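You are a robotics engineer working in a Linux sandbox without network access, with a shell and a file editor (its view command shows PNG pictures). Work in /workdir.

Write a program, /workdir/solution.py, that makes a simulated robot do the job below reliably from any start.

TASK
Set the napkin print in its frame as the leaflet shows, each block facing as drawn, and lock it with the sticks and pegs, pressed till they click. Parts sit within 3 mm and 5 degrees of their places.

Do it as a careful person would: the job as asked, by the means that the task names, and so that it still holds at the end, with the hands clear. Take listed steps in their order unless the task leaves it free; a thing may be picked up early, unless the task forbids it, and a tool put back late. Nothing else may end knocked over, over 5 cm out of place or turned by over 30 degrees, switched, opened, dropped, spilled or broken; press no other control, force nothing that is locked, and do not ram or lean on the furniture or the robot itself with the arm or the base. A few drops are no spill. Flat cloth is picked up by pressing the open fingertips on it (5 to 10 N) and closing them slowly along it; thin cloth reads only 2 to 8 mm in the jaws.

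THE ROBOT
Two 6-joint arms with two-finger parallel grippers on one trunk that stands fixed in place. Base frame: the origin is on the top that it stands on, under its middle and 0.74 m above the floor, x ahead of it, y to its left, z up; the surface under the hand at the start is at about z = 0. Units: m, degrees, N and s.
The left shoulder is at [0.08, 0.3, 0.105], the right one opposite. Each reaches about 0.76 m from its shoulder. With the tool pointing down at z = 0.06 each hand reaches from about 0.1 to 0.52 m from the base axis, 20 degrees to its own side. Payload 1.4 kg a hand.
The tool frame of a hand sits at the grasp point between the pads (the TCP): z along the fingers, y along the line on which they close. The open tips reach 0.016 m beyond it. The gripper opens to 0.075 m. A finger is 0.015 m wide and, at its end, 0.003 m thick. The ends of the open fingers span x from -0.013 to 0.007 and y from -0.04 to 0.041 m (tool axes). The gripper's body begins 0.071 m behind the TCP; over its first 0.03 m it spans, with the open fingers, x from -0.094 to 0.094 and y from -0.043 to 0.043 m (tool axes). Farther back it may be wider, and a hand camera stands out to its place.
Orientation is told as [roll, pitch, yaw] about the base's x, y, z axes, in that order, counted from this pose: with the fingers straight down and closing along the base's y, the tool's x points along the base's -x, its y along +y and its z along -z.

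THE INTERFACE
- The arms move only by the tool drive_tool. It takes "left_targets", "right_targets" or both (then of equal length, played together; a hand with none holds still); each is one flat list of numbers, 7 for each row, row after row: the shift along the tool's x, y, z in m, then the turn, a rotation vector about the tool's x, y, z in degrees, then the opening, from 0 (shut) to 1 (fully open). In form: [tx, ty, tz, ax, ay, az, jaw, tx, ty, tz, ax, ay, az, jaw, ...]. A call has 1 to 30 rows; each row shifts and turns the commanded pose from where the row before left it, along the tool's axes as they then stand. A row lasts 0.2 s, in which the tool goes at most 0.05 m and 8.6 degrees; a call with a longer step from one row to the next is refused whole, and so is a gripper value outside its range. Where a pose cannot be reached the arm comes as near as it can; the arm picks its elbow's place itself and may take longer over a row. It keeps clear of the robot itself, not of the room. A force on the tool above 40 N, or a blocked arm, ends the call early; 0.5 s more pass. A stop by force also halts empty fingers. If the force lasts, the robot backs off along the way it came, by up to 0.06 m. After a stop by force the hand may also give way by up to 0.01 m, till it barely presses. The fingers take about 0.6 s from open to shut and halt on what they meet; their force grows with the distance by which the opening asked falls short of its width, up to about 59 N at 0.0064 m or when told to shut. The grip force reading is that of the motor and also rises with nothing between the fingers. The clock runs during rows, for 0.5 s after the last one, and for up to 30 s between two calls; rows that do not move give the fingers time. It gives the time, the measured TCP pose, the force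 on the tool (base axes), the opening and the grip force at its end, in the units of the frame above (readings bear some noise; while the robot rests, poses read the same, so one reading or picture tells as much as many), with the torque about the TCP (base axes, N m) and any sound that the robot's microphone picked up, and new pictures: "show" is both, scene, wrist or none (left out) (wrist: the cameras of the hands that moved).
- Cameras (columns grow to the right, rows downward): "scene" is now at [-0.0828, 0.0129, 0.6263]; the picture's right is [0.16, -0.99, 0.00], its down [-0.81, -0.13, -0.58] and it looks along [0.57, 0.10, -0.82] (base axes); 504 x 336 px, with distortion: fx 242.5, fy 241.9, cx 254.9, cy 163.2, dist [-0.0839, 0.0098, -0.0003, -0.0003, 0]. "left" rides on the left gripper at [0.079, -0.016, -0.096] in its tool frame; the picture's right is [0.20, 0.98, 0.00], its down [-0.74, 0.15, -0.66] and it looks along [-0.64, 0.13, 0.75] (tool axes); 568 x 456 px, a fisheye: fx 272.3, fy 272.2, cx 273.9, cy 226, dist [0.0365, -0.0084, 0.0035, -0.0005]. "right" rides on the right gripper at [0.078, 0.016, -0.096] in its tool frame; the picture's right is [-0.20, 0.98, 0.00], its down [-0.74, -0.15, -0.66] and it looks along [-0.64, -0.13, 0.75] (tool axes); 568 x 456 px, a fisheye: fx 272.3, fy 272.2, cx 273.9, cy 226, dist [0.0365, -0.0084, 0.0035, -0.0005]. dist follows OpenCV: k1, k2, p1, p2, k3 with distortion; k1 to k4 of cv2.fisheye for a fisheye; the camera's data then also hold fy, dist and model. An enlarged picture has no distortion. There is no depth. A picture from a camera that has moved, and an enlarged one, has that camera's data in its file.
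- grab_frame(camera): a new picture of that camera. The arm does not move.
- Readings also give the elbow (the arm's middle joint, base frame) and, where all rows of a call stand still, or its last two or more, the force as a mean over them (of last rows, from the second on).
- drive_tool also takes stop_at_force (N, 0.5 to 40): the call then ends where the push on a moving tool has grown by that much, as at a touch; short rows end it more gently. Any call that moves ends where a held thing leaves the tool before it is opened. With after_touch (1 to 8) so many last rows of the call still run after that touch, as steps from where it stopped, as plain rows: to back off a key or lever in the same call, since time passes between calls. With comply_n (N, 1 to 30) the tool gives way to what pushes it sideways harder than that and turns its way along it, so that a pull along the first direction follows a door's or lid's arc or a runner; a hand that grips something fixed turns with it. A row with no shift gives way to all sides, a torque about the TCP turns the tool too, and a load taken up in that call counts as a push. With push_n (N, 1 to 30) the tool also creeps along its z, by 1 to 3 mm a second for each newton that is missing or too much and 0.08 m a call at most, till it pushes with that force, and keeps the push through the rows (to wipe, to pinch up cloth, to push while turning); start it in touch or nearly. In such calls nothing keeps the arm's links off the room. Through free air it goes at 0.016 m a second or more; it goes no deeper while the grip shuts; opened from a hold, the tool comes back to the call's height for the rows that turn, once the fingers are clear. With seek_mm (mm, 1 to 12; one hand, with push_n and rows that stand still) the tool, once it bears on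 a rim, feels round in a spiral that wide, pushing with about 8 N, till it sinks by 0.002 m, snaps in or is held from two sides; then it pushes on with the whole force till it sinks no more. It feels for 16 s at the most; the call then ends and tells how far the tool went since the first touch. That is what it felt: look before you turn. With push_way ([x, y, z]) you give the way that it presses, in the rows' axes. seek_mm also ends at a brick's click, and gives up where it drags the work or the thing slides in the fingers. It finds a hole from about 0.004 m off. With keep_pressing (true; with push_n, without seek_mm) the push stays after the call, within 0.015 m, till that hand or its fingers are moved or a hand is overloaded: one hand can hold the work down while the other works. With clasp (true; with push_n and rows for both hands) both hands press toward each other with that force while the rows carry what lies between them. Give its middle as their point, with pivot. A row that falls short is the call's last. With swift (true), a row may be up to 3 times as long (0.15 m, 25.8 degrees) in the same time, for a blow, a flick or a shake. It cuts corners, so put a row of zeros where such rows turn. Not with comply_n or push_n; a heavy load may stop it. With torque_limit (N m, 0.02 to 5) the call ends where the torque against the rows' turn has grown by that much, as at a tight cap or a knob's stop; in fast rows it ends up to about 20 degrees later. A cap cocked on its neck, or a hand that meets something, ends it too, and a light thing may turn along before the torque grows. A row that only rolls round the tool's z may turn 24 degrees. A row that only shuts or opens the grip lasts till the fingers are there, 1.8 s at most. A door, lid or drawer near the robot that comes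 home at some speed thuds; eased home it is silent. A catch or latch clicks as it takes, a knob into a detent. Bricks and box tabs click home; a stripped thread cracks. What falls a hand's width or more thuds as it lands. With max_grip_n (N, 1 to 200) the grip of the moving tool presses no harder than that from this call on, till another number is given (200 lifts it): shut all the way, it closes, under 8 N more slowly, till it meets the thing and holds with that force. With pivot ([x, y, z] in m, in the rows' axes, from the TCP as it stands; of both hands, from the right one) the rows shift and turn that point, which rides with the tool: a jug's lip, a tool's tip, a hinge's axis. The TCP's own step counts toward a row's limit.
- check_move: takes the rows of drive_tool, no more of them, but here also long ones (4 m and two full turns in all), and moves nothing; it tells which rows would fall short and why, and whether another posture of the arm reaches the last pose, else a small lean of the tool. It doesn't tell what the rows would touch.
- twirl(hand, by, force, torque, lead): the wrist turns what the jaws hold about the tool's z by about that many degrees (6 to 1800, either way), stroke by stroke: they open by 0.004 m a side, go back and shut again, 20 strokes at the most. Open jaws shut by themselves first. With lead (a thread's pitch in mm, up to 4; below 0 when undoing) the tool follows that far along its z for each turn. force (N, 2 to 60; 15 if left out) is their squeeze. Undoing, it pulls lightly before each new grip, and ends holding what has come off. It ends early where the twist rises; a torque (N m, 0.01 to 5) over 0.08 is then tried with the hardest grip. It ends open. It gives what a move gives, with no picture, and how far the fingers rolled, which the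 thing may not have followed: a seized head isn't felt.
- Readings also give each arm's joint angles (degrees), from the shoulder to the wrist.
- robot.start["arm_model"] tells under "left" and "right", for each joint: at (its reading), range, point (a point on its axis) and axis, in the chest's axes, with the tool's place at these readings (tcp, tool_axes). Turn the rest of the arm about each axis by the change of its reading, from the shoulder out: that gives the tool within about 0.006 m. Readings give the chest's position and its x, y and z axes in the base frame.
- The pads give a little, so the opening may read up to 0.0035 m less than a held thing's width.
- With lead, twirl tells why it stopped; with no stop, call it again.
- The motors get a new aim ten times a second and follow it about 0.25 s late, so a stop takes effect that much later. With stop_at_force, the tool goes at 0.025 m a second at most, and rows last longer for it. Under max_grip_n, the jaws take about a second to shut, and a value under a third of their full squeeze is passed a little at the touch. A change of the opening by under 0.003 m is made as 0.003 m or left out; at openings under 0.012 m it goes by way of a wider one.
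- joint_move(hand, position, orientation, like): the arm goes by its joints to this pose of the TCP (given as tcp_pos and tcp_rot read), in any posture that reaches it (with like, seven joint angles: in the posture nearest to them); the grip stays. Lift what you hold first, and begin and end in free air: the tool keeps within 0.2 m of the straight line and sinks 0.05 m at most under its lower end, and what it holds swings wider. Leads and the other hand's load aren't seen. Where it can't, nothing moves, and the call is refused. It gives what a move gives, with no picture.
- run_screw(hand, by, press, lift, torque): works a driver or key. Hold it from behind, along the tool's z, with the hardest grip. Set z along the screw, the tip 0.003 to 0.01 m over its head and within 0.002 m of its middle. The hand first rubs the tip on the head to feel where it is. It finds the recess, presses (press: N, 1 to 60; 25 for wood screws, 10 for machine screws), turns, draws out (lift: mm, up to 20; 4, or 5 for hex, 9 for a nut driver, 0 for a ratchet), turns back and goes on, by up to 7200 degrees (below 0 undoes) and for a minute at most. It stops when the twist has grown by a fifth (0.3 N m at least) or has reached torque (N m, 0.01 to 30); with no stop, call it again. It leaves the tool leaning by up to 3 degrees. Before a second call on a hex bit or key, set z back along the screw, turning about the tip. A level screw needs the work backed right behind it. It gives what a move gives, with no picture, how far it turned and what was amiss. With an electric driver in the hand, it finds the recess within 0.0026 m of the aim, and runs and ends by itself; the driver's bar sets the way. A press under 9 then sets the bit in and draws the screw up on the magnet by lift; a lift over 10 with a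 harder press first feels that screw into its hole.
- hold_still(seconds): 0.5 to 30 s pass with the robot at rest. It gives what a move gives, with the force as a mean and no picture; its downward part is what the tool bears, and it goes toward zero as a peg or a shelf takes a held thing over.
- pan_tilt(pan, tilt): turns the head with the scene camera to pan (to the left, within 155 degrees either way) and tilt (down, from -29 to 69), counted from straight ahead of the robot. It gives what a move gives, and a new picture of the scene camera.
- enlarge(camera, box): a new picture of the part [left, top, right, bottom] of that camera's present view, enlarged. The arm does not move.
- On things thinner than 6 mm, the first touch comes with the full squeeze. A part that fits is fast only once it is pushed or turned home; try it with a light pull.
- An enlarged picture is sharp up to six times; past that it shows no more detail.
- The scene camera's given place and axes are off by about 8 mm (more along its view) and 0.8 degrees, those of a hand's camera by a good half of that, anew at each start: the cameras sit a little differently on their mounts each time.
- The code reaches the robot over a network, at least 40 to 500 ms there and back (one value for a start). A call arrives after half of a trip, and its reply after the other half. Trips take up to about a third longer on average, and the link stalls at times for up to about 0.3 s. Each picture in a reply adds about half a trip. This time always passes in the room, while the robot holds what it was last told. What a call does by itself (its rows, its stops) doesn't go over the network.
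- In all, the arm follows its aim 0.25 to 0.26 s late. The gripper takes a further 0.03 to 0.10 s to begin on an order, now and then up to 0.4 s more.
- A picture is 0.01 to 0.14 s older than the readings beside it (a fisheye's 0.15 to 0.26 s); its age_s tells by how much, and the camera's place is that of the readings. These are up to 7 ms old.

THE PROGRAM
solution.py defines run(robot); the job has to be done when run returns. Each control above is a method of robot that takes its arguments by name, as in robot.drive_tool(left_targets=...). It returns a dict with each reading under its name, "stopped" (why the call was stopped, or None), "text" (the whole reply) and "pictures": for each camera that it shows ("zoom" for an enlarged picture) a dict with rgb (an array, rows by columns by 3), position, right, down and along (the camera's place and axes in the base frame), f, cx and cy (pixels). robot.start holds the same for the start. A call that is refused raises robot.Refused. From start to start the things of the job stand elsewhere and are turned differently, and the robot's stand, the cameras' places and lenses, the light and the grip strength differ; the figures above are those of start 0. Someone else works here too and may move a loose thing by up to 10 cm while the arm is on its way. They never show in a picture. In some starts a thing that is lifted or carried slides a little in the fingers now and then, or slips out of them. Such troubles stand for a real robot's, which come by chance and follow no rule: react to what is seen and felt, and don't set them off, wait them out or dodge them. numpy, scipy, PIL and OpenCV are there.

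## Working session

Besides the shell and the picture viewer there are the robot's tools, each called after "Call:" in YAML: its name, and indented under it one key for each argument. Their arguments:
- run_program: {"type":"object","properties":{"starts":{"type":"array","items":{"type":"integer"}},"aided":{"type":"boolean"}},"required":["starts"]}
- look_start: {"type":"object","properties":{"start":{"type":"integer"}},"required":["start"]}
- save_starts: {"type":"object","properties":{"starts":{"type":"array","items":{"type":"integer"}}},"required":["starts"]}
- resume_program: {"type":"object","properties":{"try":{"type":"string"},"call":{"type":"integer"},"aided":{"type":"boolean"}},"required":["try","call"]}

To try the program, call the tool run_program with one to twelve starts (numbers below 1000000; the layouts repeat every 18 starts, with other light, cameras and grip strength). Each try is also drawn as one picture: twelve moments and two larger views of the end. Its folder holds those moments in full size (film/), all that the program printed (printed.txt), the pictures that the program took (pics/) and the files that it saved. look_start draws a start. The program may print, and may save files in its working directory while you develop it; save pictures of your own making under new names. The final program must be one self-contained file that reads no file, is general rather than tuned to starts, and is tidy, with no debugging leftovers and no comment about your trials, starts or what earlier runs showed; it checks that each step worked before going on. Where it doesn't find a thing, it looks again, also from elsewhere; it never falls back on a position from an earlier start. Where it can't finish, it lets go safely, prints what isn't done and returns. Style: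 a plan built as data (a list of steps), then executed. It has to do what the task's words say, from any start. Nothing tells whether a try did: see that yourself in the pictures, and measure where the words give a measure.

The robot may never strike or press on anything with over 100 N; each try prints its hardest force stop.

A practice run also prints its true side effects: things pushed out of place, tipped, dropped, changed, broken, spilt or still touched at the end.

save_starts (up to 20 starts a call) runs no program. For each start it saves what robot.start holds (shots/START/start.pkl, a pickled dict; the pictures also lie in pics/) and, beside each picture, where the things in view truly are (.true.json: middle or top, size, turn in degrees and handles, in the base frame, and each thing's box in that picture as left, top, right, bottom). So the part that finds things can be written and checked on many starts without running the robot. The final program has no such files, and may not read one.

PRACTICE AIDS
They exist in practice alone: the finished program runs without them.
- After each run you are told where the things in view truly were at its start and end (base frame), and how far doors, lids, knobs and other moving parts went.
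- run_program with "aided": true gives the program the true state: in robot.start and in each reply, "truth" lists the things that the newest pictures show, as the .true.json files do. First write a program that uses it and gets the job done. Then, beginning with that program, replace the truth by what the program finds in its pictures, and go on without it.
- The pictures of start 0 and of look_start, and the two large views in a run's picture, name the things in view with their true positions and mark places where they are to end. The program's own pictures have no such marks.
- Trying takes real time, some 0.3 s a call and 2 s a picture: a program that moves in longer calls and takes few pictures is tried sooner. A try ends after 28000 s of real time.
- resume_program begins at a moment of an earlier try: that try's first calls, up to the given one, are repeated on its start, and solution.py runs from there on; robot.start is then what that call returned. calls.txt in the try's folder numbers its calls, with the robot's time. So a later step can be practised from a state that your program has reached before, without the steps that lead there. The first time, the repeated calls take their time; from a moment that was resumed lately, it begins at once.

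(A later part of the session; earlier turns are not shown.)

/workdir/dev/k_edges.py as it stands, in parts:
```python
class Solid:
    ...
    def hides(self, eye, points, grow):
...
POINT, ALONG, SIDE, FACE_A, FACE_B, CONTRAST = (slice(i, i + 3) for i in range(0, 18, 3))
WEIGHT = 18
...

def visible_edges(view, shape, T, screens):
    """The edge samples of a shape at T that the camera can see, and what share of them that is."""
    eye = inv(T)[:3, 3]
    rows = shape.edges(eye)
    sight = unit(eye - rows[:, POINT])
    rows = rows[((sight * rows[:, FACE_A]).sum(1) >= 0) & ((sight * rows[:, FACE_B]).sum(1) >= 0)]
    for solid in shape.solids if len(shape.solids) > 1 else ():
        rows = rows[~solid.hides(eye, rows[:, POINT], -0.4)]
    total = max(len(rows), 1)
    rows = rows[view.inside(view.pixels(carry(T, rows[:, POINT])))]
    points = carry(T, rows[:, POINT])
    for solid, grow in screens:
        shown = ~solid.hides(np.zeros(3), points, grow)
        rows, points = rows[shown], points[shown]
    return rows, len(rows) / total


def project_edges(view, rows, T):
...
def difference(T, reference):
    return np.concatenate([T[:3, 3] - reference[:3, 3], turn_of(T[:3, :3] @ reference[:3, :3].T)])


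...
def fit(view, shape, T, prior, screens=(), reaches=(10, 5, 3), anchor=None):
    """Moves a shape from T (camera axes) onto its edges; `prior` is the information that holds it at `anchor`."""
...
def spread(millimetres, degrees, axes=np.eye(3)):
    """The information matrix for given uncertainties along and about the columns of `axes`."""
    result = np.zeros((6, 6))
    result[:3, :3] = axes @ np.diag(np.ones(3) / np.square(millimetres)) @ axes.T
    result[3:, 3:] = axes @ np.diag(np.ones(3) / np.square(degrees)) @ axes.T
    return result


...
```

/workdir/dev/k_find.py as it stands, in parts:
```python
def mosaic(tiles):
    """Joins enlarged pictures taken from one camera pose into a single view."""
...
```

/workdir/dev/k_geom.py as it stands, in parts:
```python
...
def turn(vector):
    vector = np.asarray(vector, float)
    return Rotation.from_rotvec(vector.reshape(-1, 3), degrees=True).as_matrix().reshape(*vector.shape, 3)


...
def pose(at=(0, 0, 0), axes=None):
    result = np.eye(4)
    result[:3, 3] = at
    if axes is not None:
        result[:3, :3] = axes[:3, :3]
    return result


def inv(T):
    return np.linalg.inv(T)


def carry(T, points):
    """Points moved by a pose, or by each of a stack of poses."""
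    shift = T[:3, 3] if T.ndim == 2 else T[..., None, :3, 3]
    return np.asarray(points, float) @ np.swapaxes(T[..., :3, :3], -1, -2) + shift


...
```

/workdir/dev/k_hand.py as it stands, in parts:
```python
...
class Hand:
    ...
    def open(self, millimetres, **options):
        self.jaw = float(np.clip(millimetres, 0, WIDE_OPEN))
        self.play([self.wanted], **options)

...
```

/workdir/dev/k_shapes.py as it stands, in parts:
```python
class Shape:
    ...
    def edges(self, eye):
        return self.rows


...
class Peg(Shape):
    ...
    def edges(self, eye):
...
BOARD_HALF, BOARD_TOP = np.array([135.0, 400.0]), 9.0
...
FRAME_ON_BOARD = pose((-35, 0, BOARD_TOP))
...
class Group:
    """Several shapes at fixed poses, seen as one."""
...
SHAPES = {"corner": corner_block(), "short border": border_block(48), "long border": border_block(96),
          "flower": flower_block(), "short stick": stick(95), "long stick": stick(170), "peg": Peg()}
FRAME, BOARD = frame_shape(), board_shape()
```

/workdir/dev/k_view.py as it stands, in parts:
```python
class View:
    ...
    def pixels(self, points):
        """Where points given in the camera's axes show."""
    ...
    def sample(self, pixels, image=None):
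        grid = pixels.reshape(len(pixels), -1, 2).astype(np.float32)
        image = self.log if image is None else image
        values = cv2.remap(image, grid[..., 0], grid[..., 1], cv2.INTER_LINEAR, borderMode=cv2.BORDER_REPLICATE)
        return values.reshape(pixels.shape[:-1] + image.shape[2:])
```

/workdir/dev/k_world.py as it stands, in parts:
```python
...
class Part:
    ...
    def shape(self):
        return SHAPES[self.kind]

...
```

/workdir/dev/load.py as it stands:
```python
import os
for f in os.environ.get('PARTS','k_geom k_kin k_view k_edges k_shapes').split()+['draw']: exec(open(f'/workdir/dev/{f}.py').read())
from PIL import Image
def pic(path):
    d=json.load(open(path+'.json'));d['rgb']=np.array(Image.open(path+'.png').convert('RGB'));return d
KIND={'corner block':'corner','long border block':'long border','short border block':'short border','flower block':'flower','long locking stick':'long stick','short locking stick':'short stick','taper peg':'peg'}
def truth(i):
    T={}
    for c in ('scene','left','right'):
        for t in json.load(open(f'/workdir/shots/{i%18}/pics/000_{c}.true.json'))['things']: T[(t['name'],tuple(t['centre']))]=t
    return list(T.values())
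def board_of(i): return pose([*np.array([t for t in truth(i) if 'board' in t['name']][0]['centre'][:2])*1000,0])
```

View /workdir/pics/m.png

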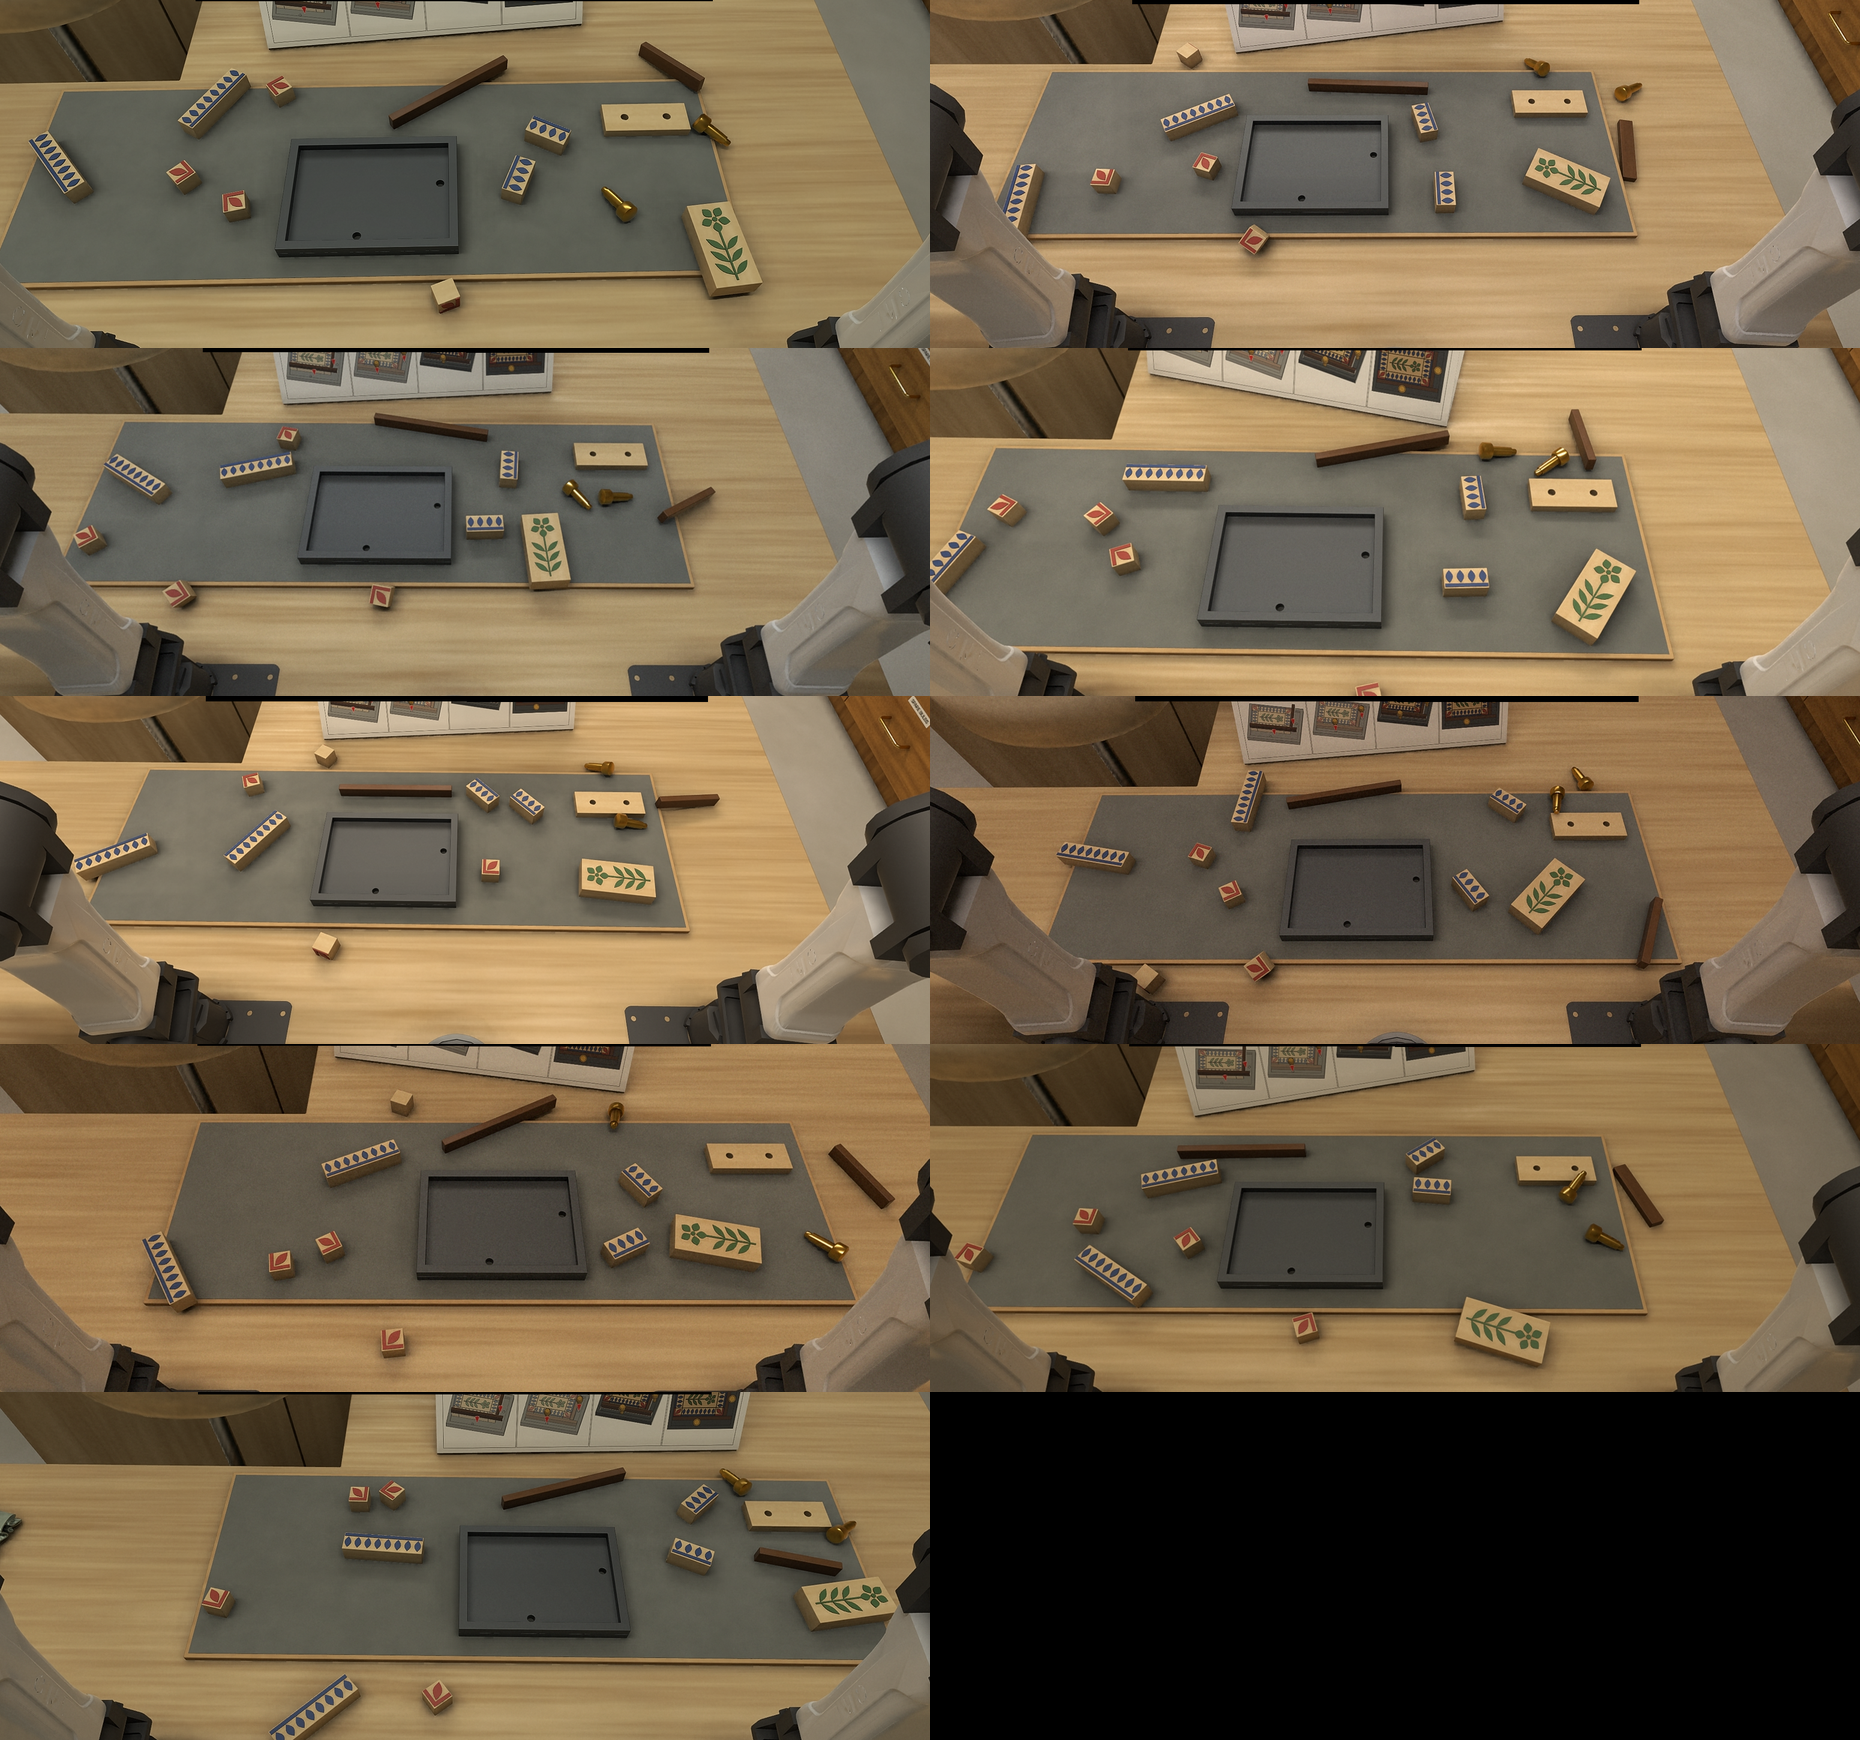

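```bash
cd /workdir; cat >> dev/k_find.py <<'E'


class Search:
    """Looks all over a picture for shapes that lie on the tops."""

    WINDOW, WAYS, MARGIN = 48, 16, 160

    def __init__(self, view, camera):
        self.view, self.camera = view, camera
        smooth = cv2.GaussianBlur(view.log, (0, 0), 1.1)
        self.gradients = [np.pad(cv2.Sobel(smooth, cv2.CV_32F, *way) / 8 * view.valid[..., None], [[self.MARGIN] * 2] * 2 + [[0, 0]])
                          for way in ((1, 0), (0, 1))]

    def at_height(self, pixels, height):
        """The points at a height that show at given pixels."""
        rays = self.view.rays(pixels) @ self.camera[:3, :3].T
        return self.camera[:3, 3] + rays * ((height - self.camera[2, 3]) / np.minimum(rays[..., 2:], -0.05))

    def responses(self, contrast):
        """How edge-like each pixel is, for each way across it: first for any contrast, then for the given one."""
        ways = np.radians(np.arange(self.WAYS) * 360 / self.WAYS)
        result = np.empty((2, self.WAYS, *self.gradients[0].shape[:2]), np.uint8)
        for index, way in enumerate(ways):
            across = self.gradients[0] * math.cos(way) + self.gradients[1] * math.sin(way)
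            along = self.gradients[0] * -math.sin(way) + self.gradients[1] * math.cos(way)
            stray = 0.5 * np.linalg.norm(along, axis=-1)
            for layer, response in zip(result, (np.linalg.norm(across, axis=-1), across @ contrast.astype(np.float32))):
                layer[index] = np.clip((response - stray - 0.004) / 0.05, 0, 1) * 255
        return result

    def peaks(self, shape, poses, where, count):
        """The best fitting of some poses of a shape, slid over the pixels in `where`."""
        contrasts = shape.edges(500 * X)[:, CONTRAST]
        windows = np.lib.stride_tricks.sliding_window_view(self.responses(contrasts[np.abs(contrasts).sum(1).argmax()]),
                                                           (self.WINDOW, self.WINDOW), (2, 3))
        scores, choices = np.zeros(where.shape, np.float32), np.zeros(where.shape, int)
        back, left = inv(self.camera), where.copy()
        for corner in np.argwhere(where):
            if left[tuple(corner)]:
                corner[1] = max(corner[1] - self.WINDOW // 2, 0) + left[corner[0]:corner[0] + self.WINDOW, max(corner[1] - self.WINDOW // 2, 0):corner[1] + 1].any(0).argmax()
                area = np.s_[corner[0]:corner[0] + self.WINDOW, corner[1]:corner[1] + self.WINDOW]
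                middle, left[area] = corner[::-1] + self.WINDOW // 2, False
                maps = []
                for T in poses:
                    T = back @ pose(self.at_height(middle, T[2, 3]), T)
                    rows = facing_edges(shape, T)
                    rows = rows[::1 + len(rows) // 120]
                    at, _, normal = project_edges(self.view, rows, T)
                    way = np.rint(np.arctan2(normal[:, 1], normal[:, 0]) / 2 / math.pi * self.WAYS).astype(int) % self.WAYS
                    x, y = np.clip(np.rint(at).astype(int) + self.MARGIN - self.WINDOW // 2, 0, np.array(windows.shape[3:1:-1]) - 1).T
                    found = windows[rows[:, CONTRAST].any(1).astype(int), way, y, x]
                    maps.append(np.tensordot((rows[:, WEIGHT] / rows[:, WEIGHT].sum() / 255).astype(np.float32), found, 1))
                maps = np.array(maps)[:, :scores[area].shape[0], :scores[area].shape[1]]
                scores[area], choices[area] = maps.max(0), maps.argmax(0)
        scores *= where
        tops = np.argwhere((scores == cv2.dilate(scores, np.ones((7, 7)))) & (scores > 0.2))
        tops = tops[np.argsort(-scores[tuple(tops.T)])[:count]]
        return [(pose(self.at_height(top[::-1], poses[choices[tuple(top)]][2, 3]), poses[choices[tuple(top)]]), scores[tuple(top)]) for top in tops]
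E
python - <<'E'
import re
p='/workdir/dev/k_edges.py';s=open(p).read()
old=s[s.index('def visible_edges'):s.index('    total = max(len(rows), 1)')]
new='''def facing_edges(shape, T):
    """The edge samples of a shape at T that it does not itself hide from the camera."""
    eye = inv(T)[:3, 3]
    rows = shape.edges(eye)
    sight = eye - rows[:, POINT]
    rows = rows[((sight * rows[:, FACE_A]).sum(1) >= 0) & ((sight * rows[:, FACE_B]).sum(1) >= 0)]
    for solid in shape.solids if len(shape.solids) > 1 else ():
        rows = rows[~solid.hides(eye, rows[:, POINT], -0.4)]
    return rows


def visible_edges(view, shape, T, screens):
    """The edge samples of a shape at T that the camera can see, and what share of them that is."""
    rows = facing_edges(shape, T)
'''
open(p,'w').write(s.replace(old,new))
E
cat > /tmp/b.py <<'E'
import os;os.environ['PARTS']='k_geom k_kin k_view k_edges k_shapes k_hand k_world k_find'
exec(open('/workdir/dev/load.py').read())
out={}
for s in [127,128,129,130,132,133,134,136,138,141,143]:
    d=pickle.load(open(glob.glob(f'runs/012_start{s}/survey.pkl')[0],'rb'));v=mosaic(d['tiles']);t=time.time()
    S=Search(v,v.pose);P=S.at_height(np.stack(np.indices(v.valid.shape)[::-1],-1),0)
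    where=(np.abs(P[...,0]-280)<100)&(np.abs(P[...,1])<180)
    pk=S.peaks(FRAME,[pose(BOARD_TOP*Z,turn(a*Z)) for a in range(-12,13,2)],where,3)
    G=Group([(BOARD,np.eye(4)),(FRAME,FRAME_ON_BOARD)]);back=inv(v.pose)
    f=max((fit(v,G,back@T@inv(FRAME_ON_BOARD),spread((50,50,10),(1,1,3),back[:3,:3]),(),(16,10,5,3)) for T,_ in pk),key=lambda f:f.match)
    B=v.pose@f.pose;print(s,np.round([x[1] for x in pk],2),round(f.match,2),difference(B,board_of(s)),round(time.time()-t,1))
    out[s]=(v,board_of(s)@inv(f.pose))
    cam=out[s][1];px=lambda p:v.pixels(carry(inv(cam),p))
    felt=np.median(v.sample(px(carry(board_of(s),[(x,y,9) for x in range(-120,120,20) for y in range(-380,380,20)]))[None])[0],0)
    def st(pts):
        c=v.sample(px(np.array(pts))[None])[0]-felt;q=np.column_stack([c[:,1],c[:,0]-c[:,1],c[:,1]-c[:,2]]);return np.percentile(q,[10,50,90],axis=0).T.round(2).tolist()
    A={}
    for t in truth(s):
        k=KIND.get(t['name']);T=pose(np.array(t['centre'])*1000,turn(t['yaw']*Z))
        if k=='peg': A.setdefault('peg',[]).extend(T[:3,3]+np.array(list(itertools.product((-3,0,3),repeat=3))))
        elif k and 'stick' in k: A.setdefault('stick',[]).extend(carry(T,[(x,0,z) for x in range(-35,36,5) for z in (-3,0,3)]))
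        elif k and t['tilt']==0:
            sh=SHAPES[k];A.setdefault(sh.ink,[]).extend(carry(T,[(*o.mean(0),11.6) for o in sh.pattern[1:]]))
            if k=='flower': A['top']=carry(T,[(x,y,11.6) for x in (-44,-30,0,30,45) for y in (-21,21)])
    A['table']=[(x,y,0) for x in range(70,120,10) for y in range(-200,200,20)]
    if s in(128,134,136,141): 
        print('  felt',np.exp(felt)-10)
        for k in A: print('  ',k,st(A[k]))
E
python /tmp/b.py
```

```text
127 [0.76 0.53 0.46] 0.82 [ 0.8  -1.05 -5.88 -0.33  0.46  0.95] 3.4
128 [0.9  0.62 0.59] 0.87 [ 7.67 -5.35  1.79 -0.39 -0.25  0.05] 3.2
  felt [104.16 101.46  86.07]
   red [[-0.31, -0.28, -0.25], [0.68, 0.7, 0.71], [0.07, 0.08, 0.08]]
   blue [[-0.21, -0.19, -0.18], [-0.19, -0.17, -0.16], [-0.4, -0.39, -0.39]]
   green [[-0.06, -0.03, 0.04], [-0.26, -0.25, -0.24], [0.32, 0.32, 0.34]]
   top [[0.42, 0.46, 0.52], [0.15, 0.15, 0.15], [0.23, 0.23, 0.24]]
   stick [[-0.59, -0.39, -0.32], [0.31, 0.32, 0.33], [0.25, 0.28, 0.31]]
   peg [[-0.64, -0.44, 0.17], [0.16, 0.28, 0.32], [0.46, 0.82, 0.96]]
   table [[0.36, 0.43, 0.49], [0.13, 0.14, 0.16], [0.19, 0.22, 0.24]]
129 [0.86 0.6  0.59] 0.87 [6.77 1.29 3.03 0.46 0.43 0.53] 3.2
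130 [0.9  0.58 0.58] 0.81 [ 1.83  9.94 -0.42  0.57  0.37  0.02] 3.0
132 [0.85 0.55 0.47] 0.78 [-2.9   4.55 11.67  0.55 -0.03 -0.57] 3.3
133 [0.88 0.56 0.49] 0.86 [-6.47  4.37  1.1   0.01  0.45 -0.69] 2.6
134 [0.81 0.59 0.57] 0.82 [-0.11 -5.67  6.17 -0.64  0.18 -0.24] 2.5
  felt [88.29 79.39 68.03]
   red [[-0.29, -0.28, -0.27], [0.7, 0.7, 0.71], [0.07, 0.08, 0.1]]
   blue [[-0.29, -0.25, -0.2], [-0.21, -0.19, -0.17], [-0.42, -0.41, -0.39]]
   green [[0.0, 0.03, 0.04], [-0.26, -0.26, -0.24], [0.29, 0.31, 0.33]]
   top [[0.49, 0.51, 0.52], [0.13, 0.14, 0.15], [0.22, 0.23, 0.25]]
   stick [[-1.18, -0.65, -0.39], [0.28, 0.31, 0.35], [0.23, 0.29, 0.37]]
   peg [[-0.41, -0.18, 0.67], [0.11, 0.32, 0.36], [0.46, 0.86, 1.04]]
   table [[0.32, 0.41, 0.47], [0.12, 0.14, 0.17], [0.2, 0.23, 0.25]]
136 [0.96 0.63 0.59] 0.86 [10.53 -2.1  -5.14 -0.33  0.11 -0.22] 2.8
  felt [86.54 84.46 73.49]
   red [[-0.28, -0.27, -0.26], [0.69, 0.69, 0.7], [0.07, 0.07, 0.08]]
   blue [[-0.21, -0.19, -0.16], [-0.2, -0.19, -0.17], [-0.4, -0.39, -0.37]]
   green [[0.0, 0.01, 0.03], [-0.26, -0.26, -0.25], [0.3, 0.32, 0.33]]
   top [[0.47, 0.5, 0.51], [0.12, 0.14, 0.15], [0.21, 0.24, 0.26]]
   stick [[-1.2, -0.81, -0.45], [0.28, 0.32, 0.34], [0.28, 0.32, 0.36]]
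   peg [[-0.69, -0.42, -0.29], [0.25, 0.31, 0.37], [0.66, 0.94, 1.09]]
   table [[0.32, 0.43, 0.48], [0.13, 0.14, 0.16], [0.21, 0.23, 0.24]]
138 [0.85 0.63 0.59] 0.86 [11.95  4.12 -8.87  0.04  0.24 -0.05] 3.1
141 [0.75 0.62 0.6 ] 0.84 [ -4.32   4.05 -21.21  -0.01   1.19  -0.33] 3.1
  felt [87.66 82.32 68.13]
   red [[-0.36, -0.3, -0.25], [0.67, 0.71, 0.74], [0.05, 0.07, 0.08]]
   blue [[-0.24, -0.21, -0.2], [-0.19, -0.17, -0.16], [-0.41, -0.4, -0.39]]
   stick [[-1.26, -0.69, -0.44], [0.28, 0.33, 0.35], [0.25, 0.31, 0.35]]
   peg [[-0.56, -0.25, 0.37], [0.15, 0.28, 0.32], [0.46, 0.84, 1.02]]
   table [[-2.22, 0.38, 0.46], [-0.06, 0.13, 0.15], [-0.17, 0.2, 0.23]]
143 [0.79 0.65 0.55] 0.87 [ -0.34   5.93 -11.13   0.4    0.43  -0.52] 3.4
```

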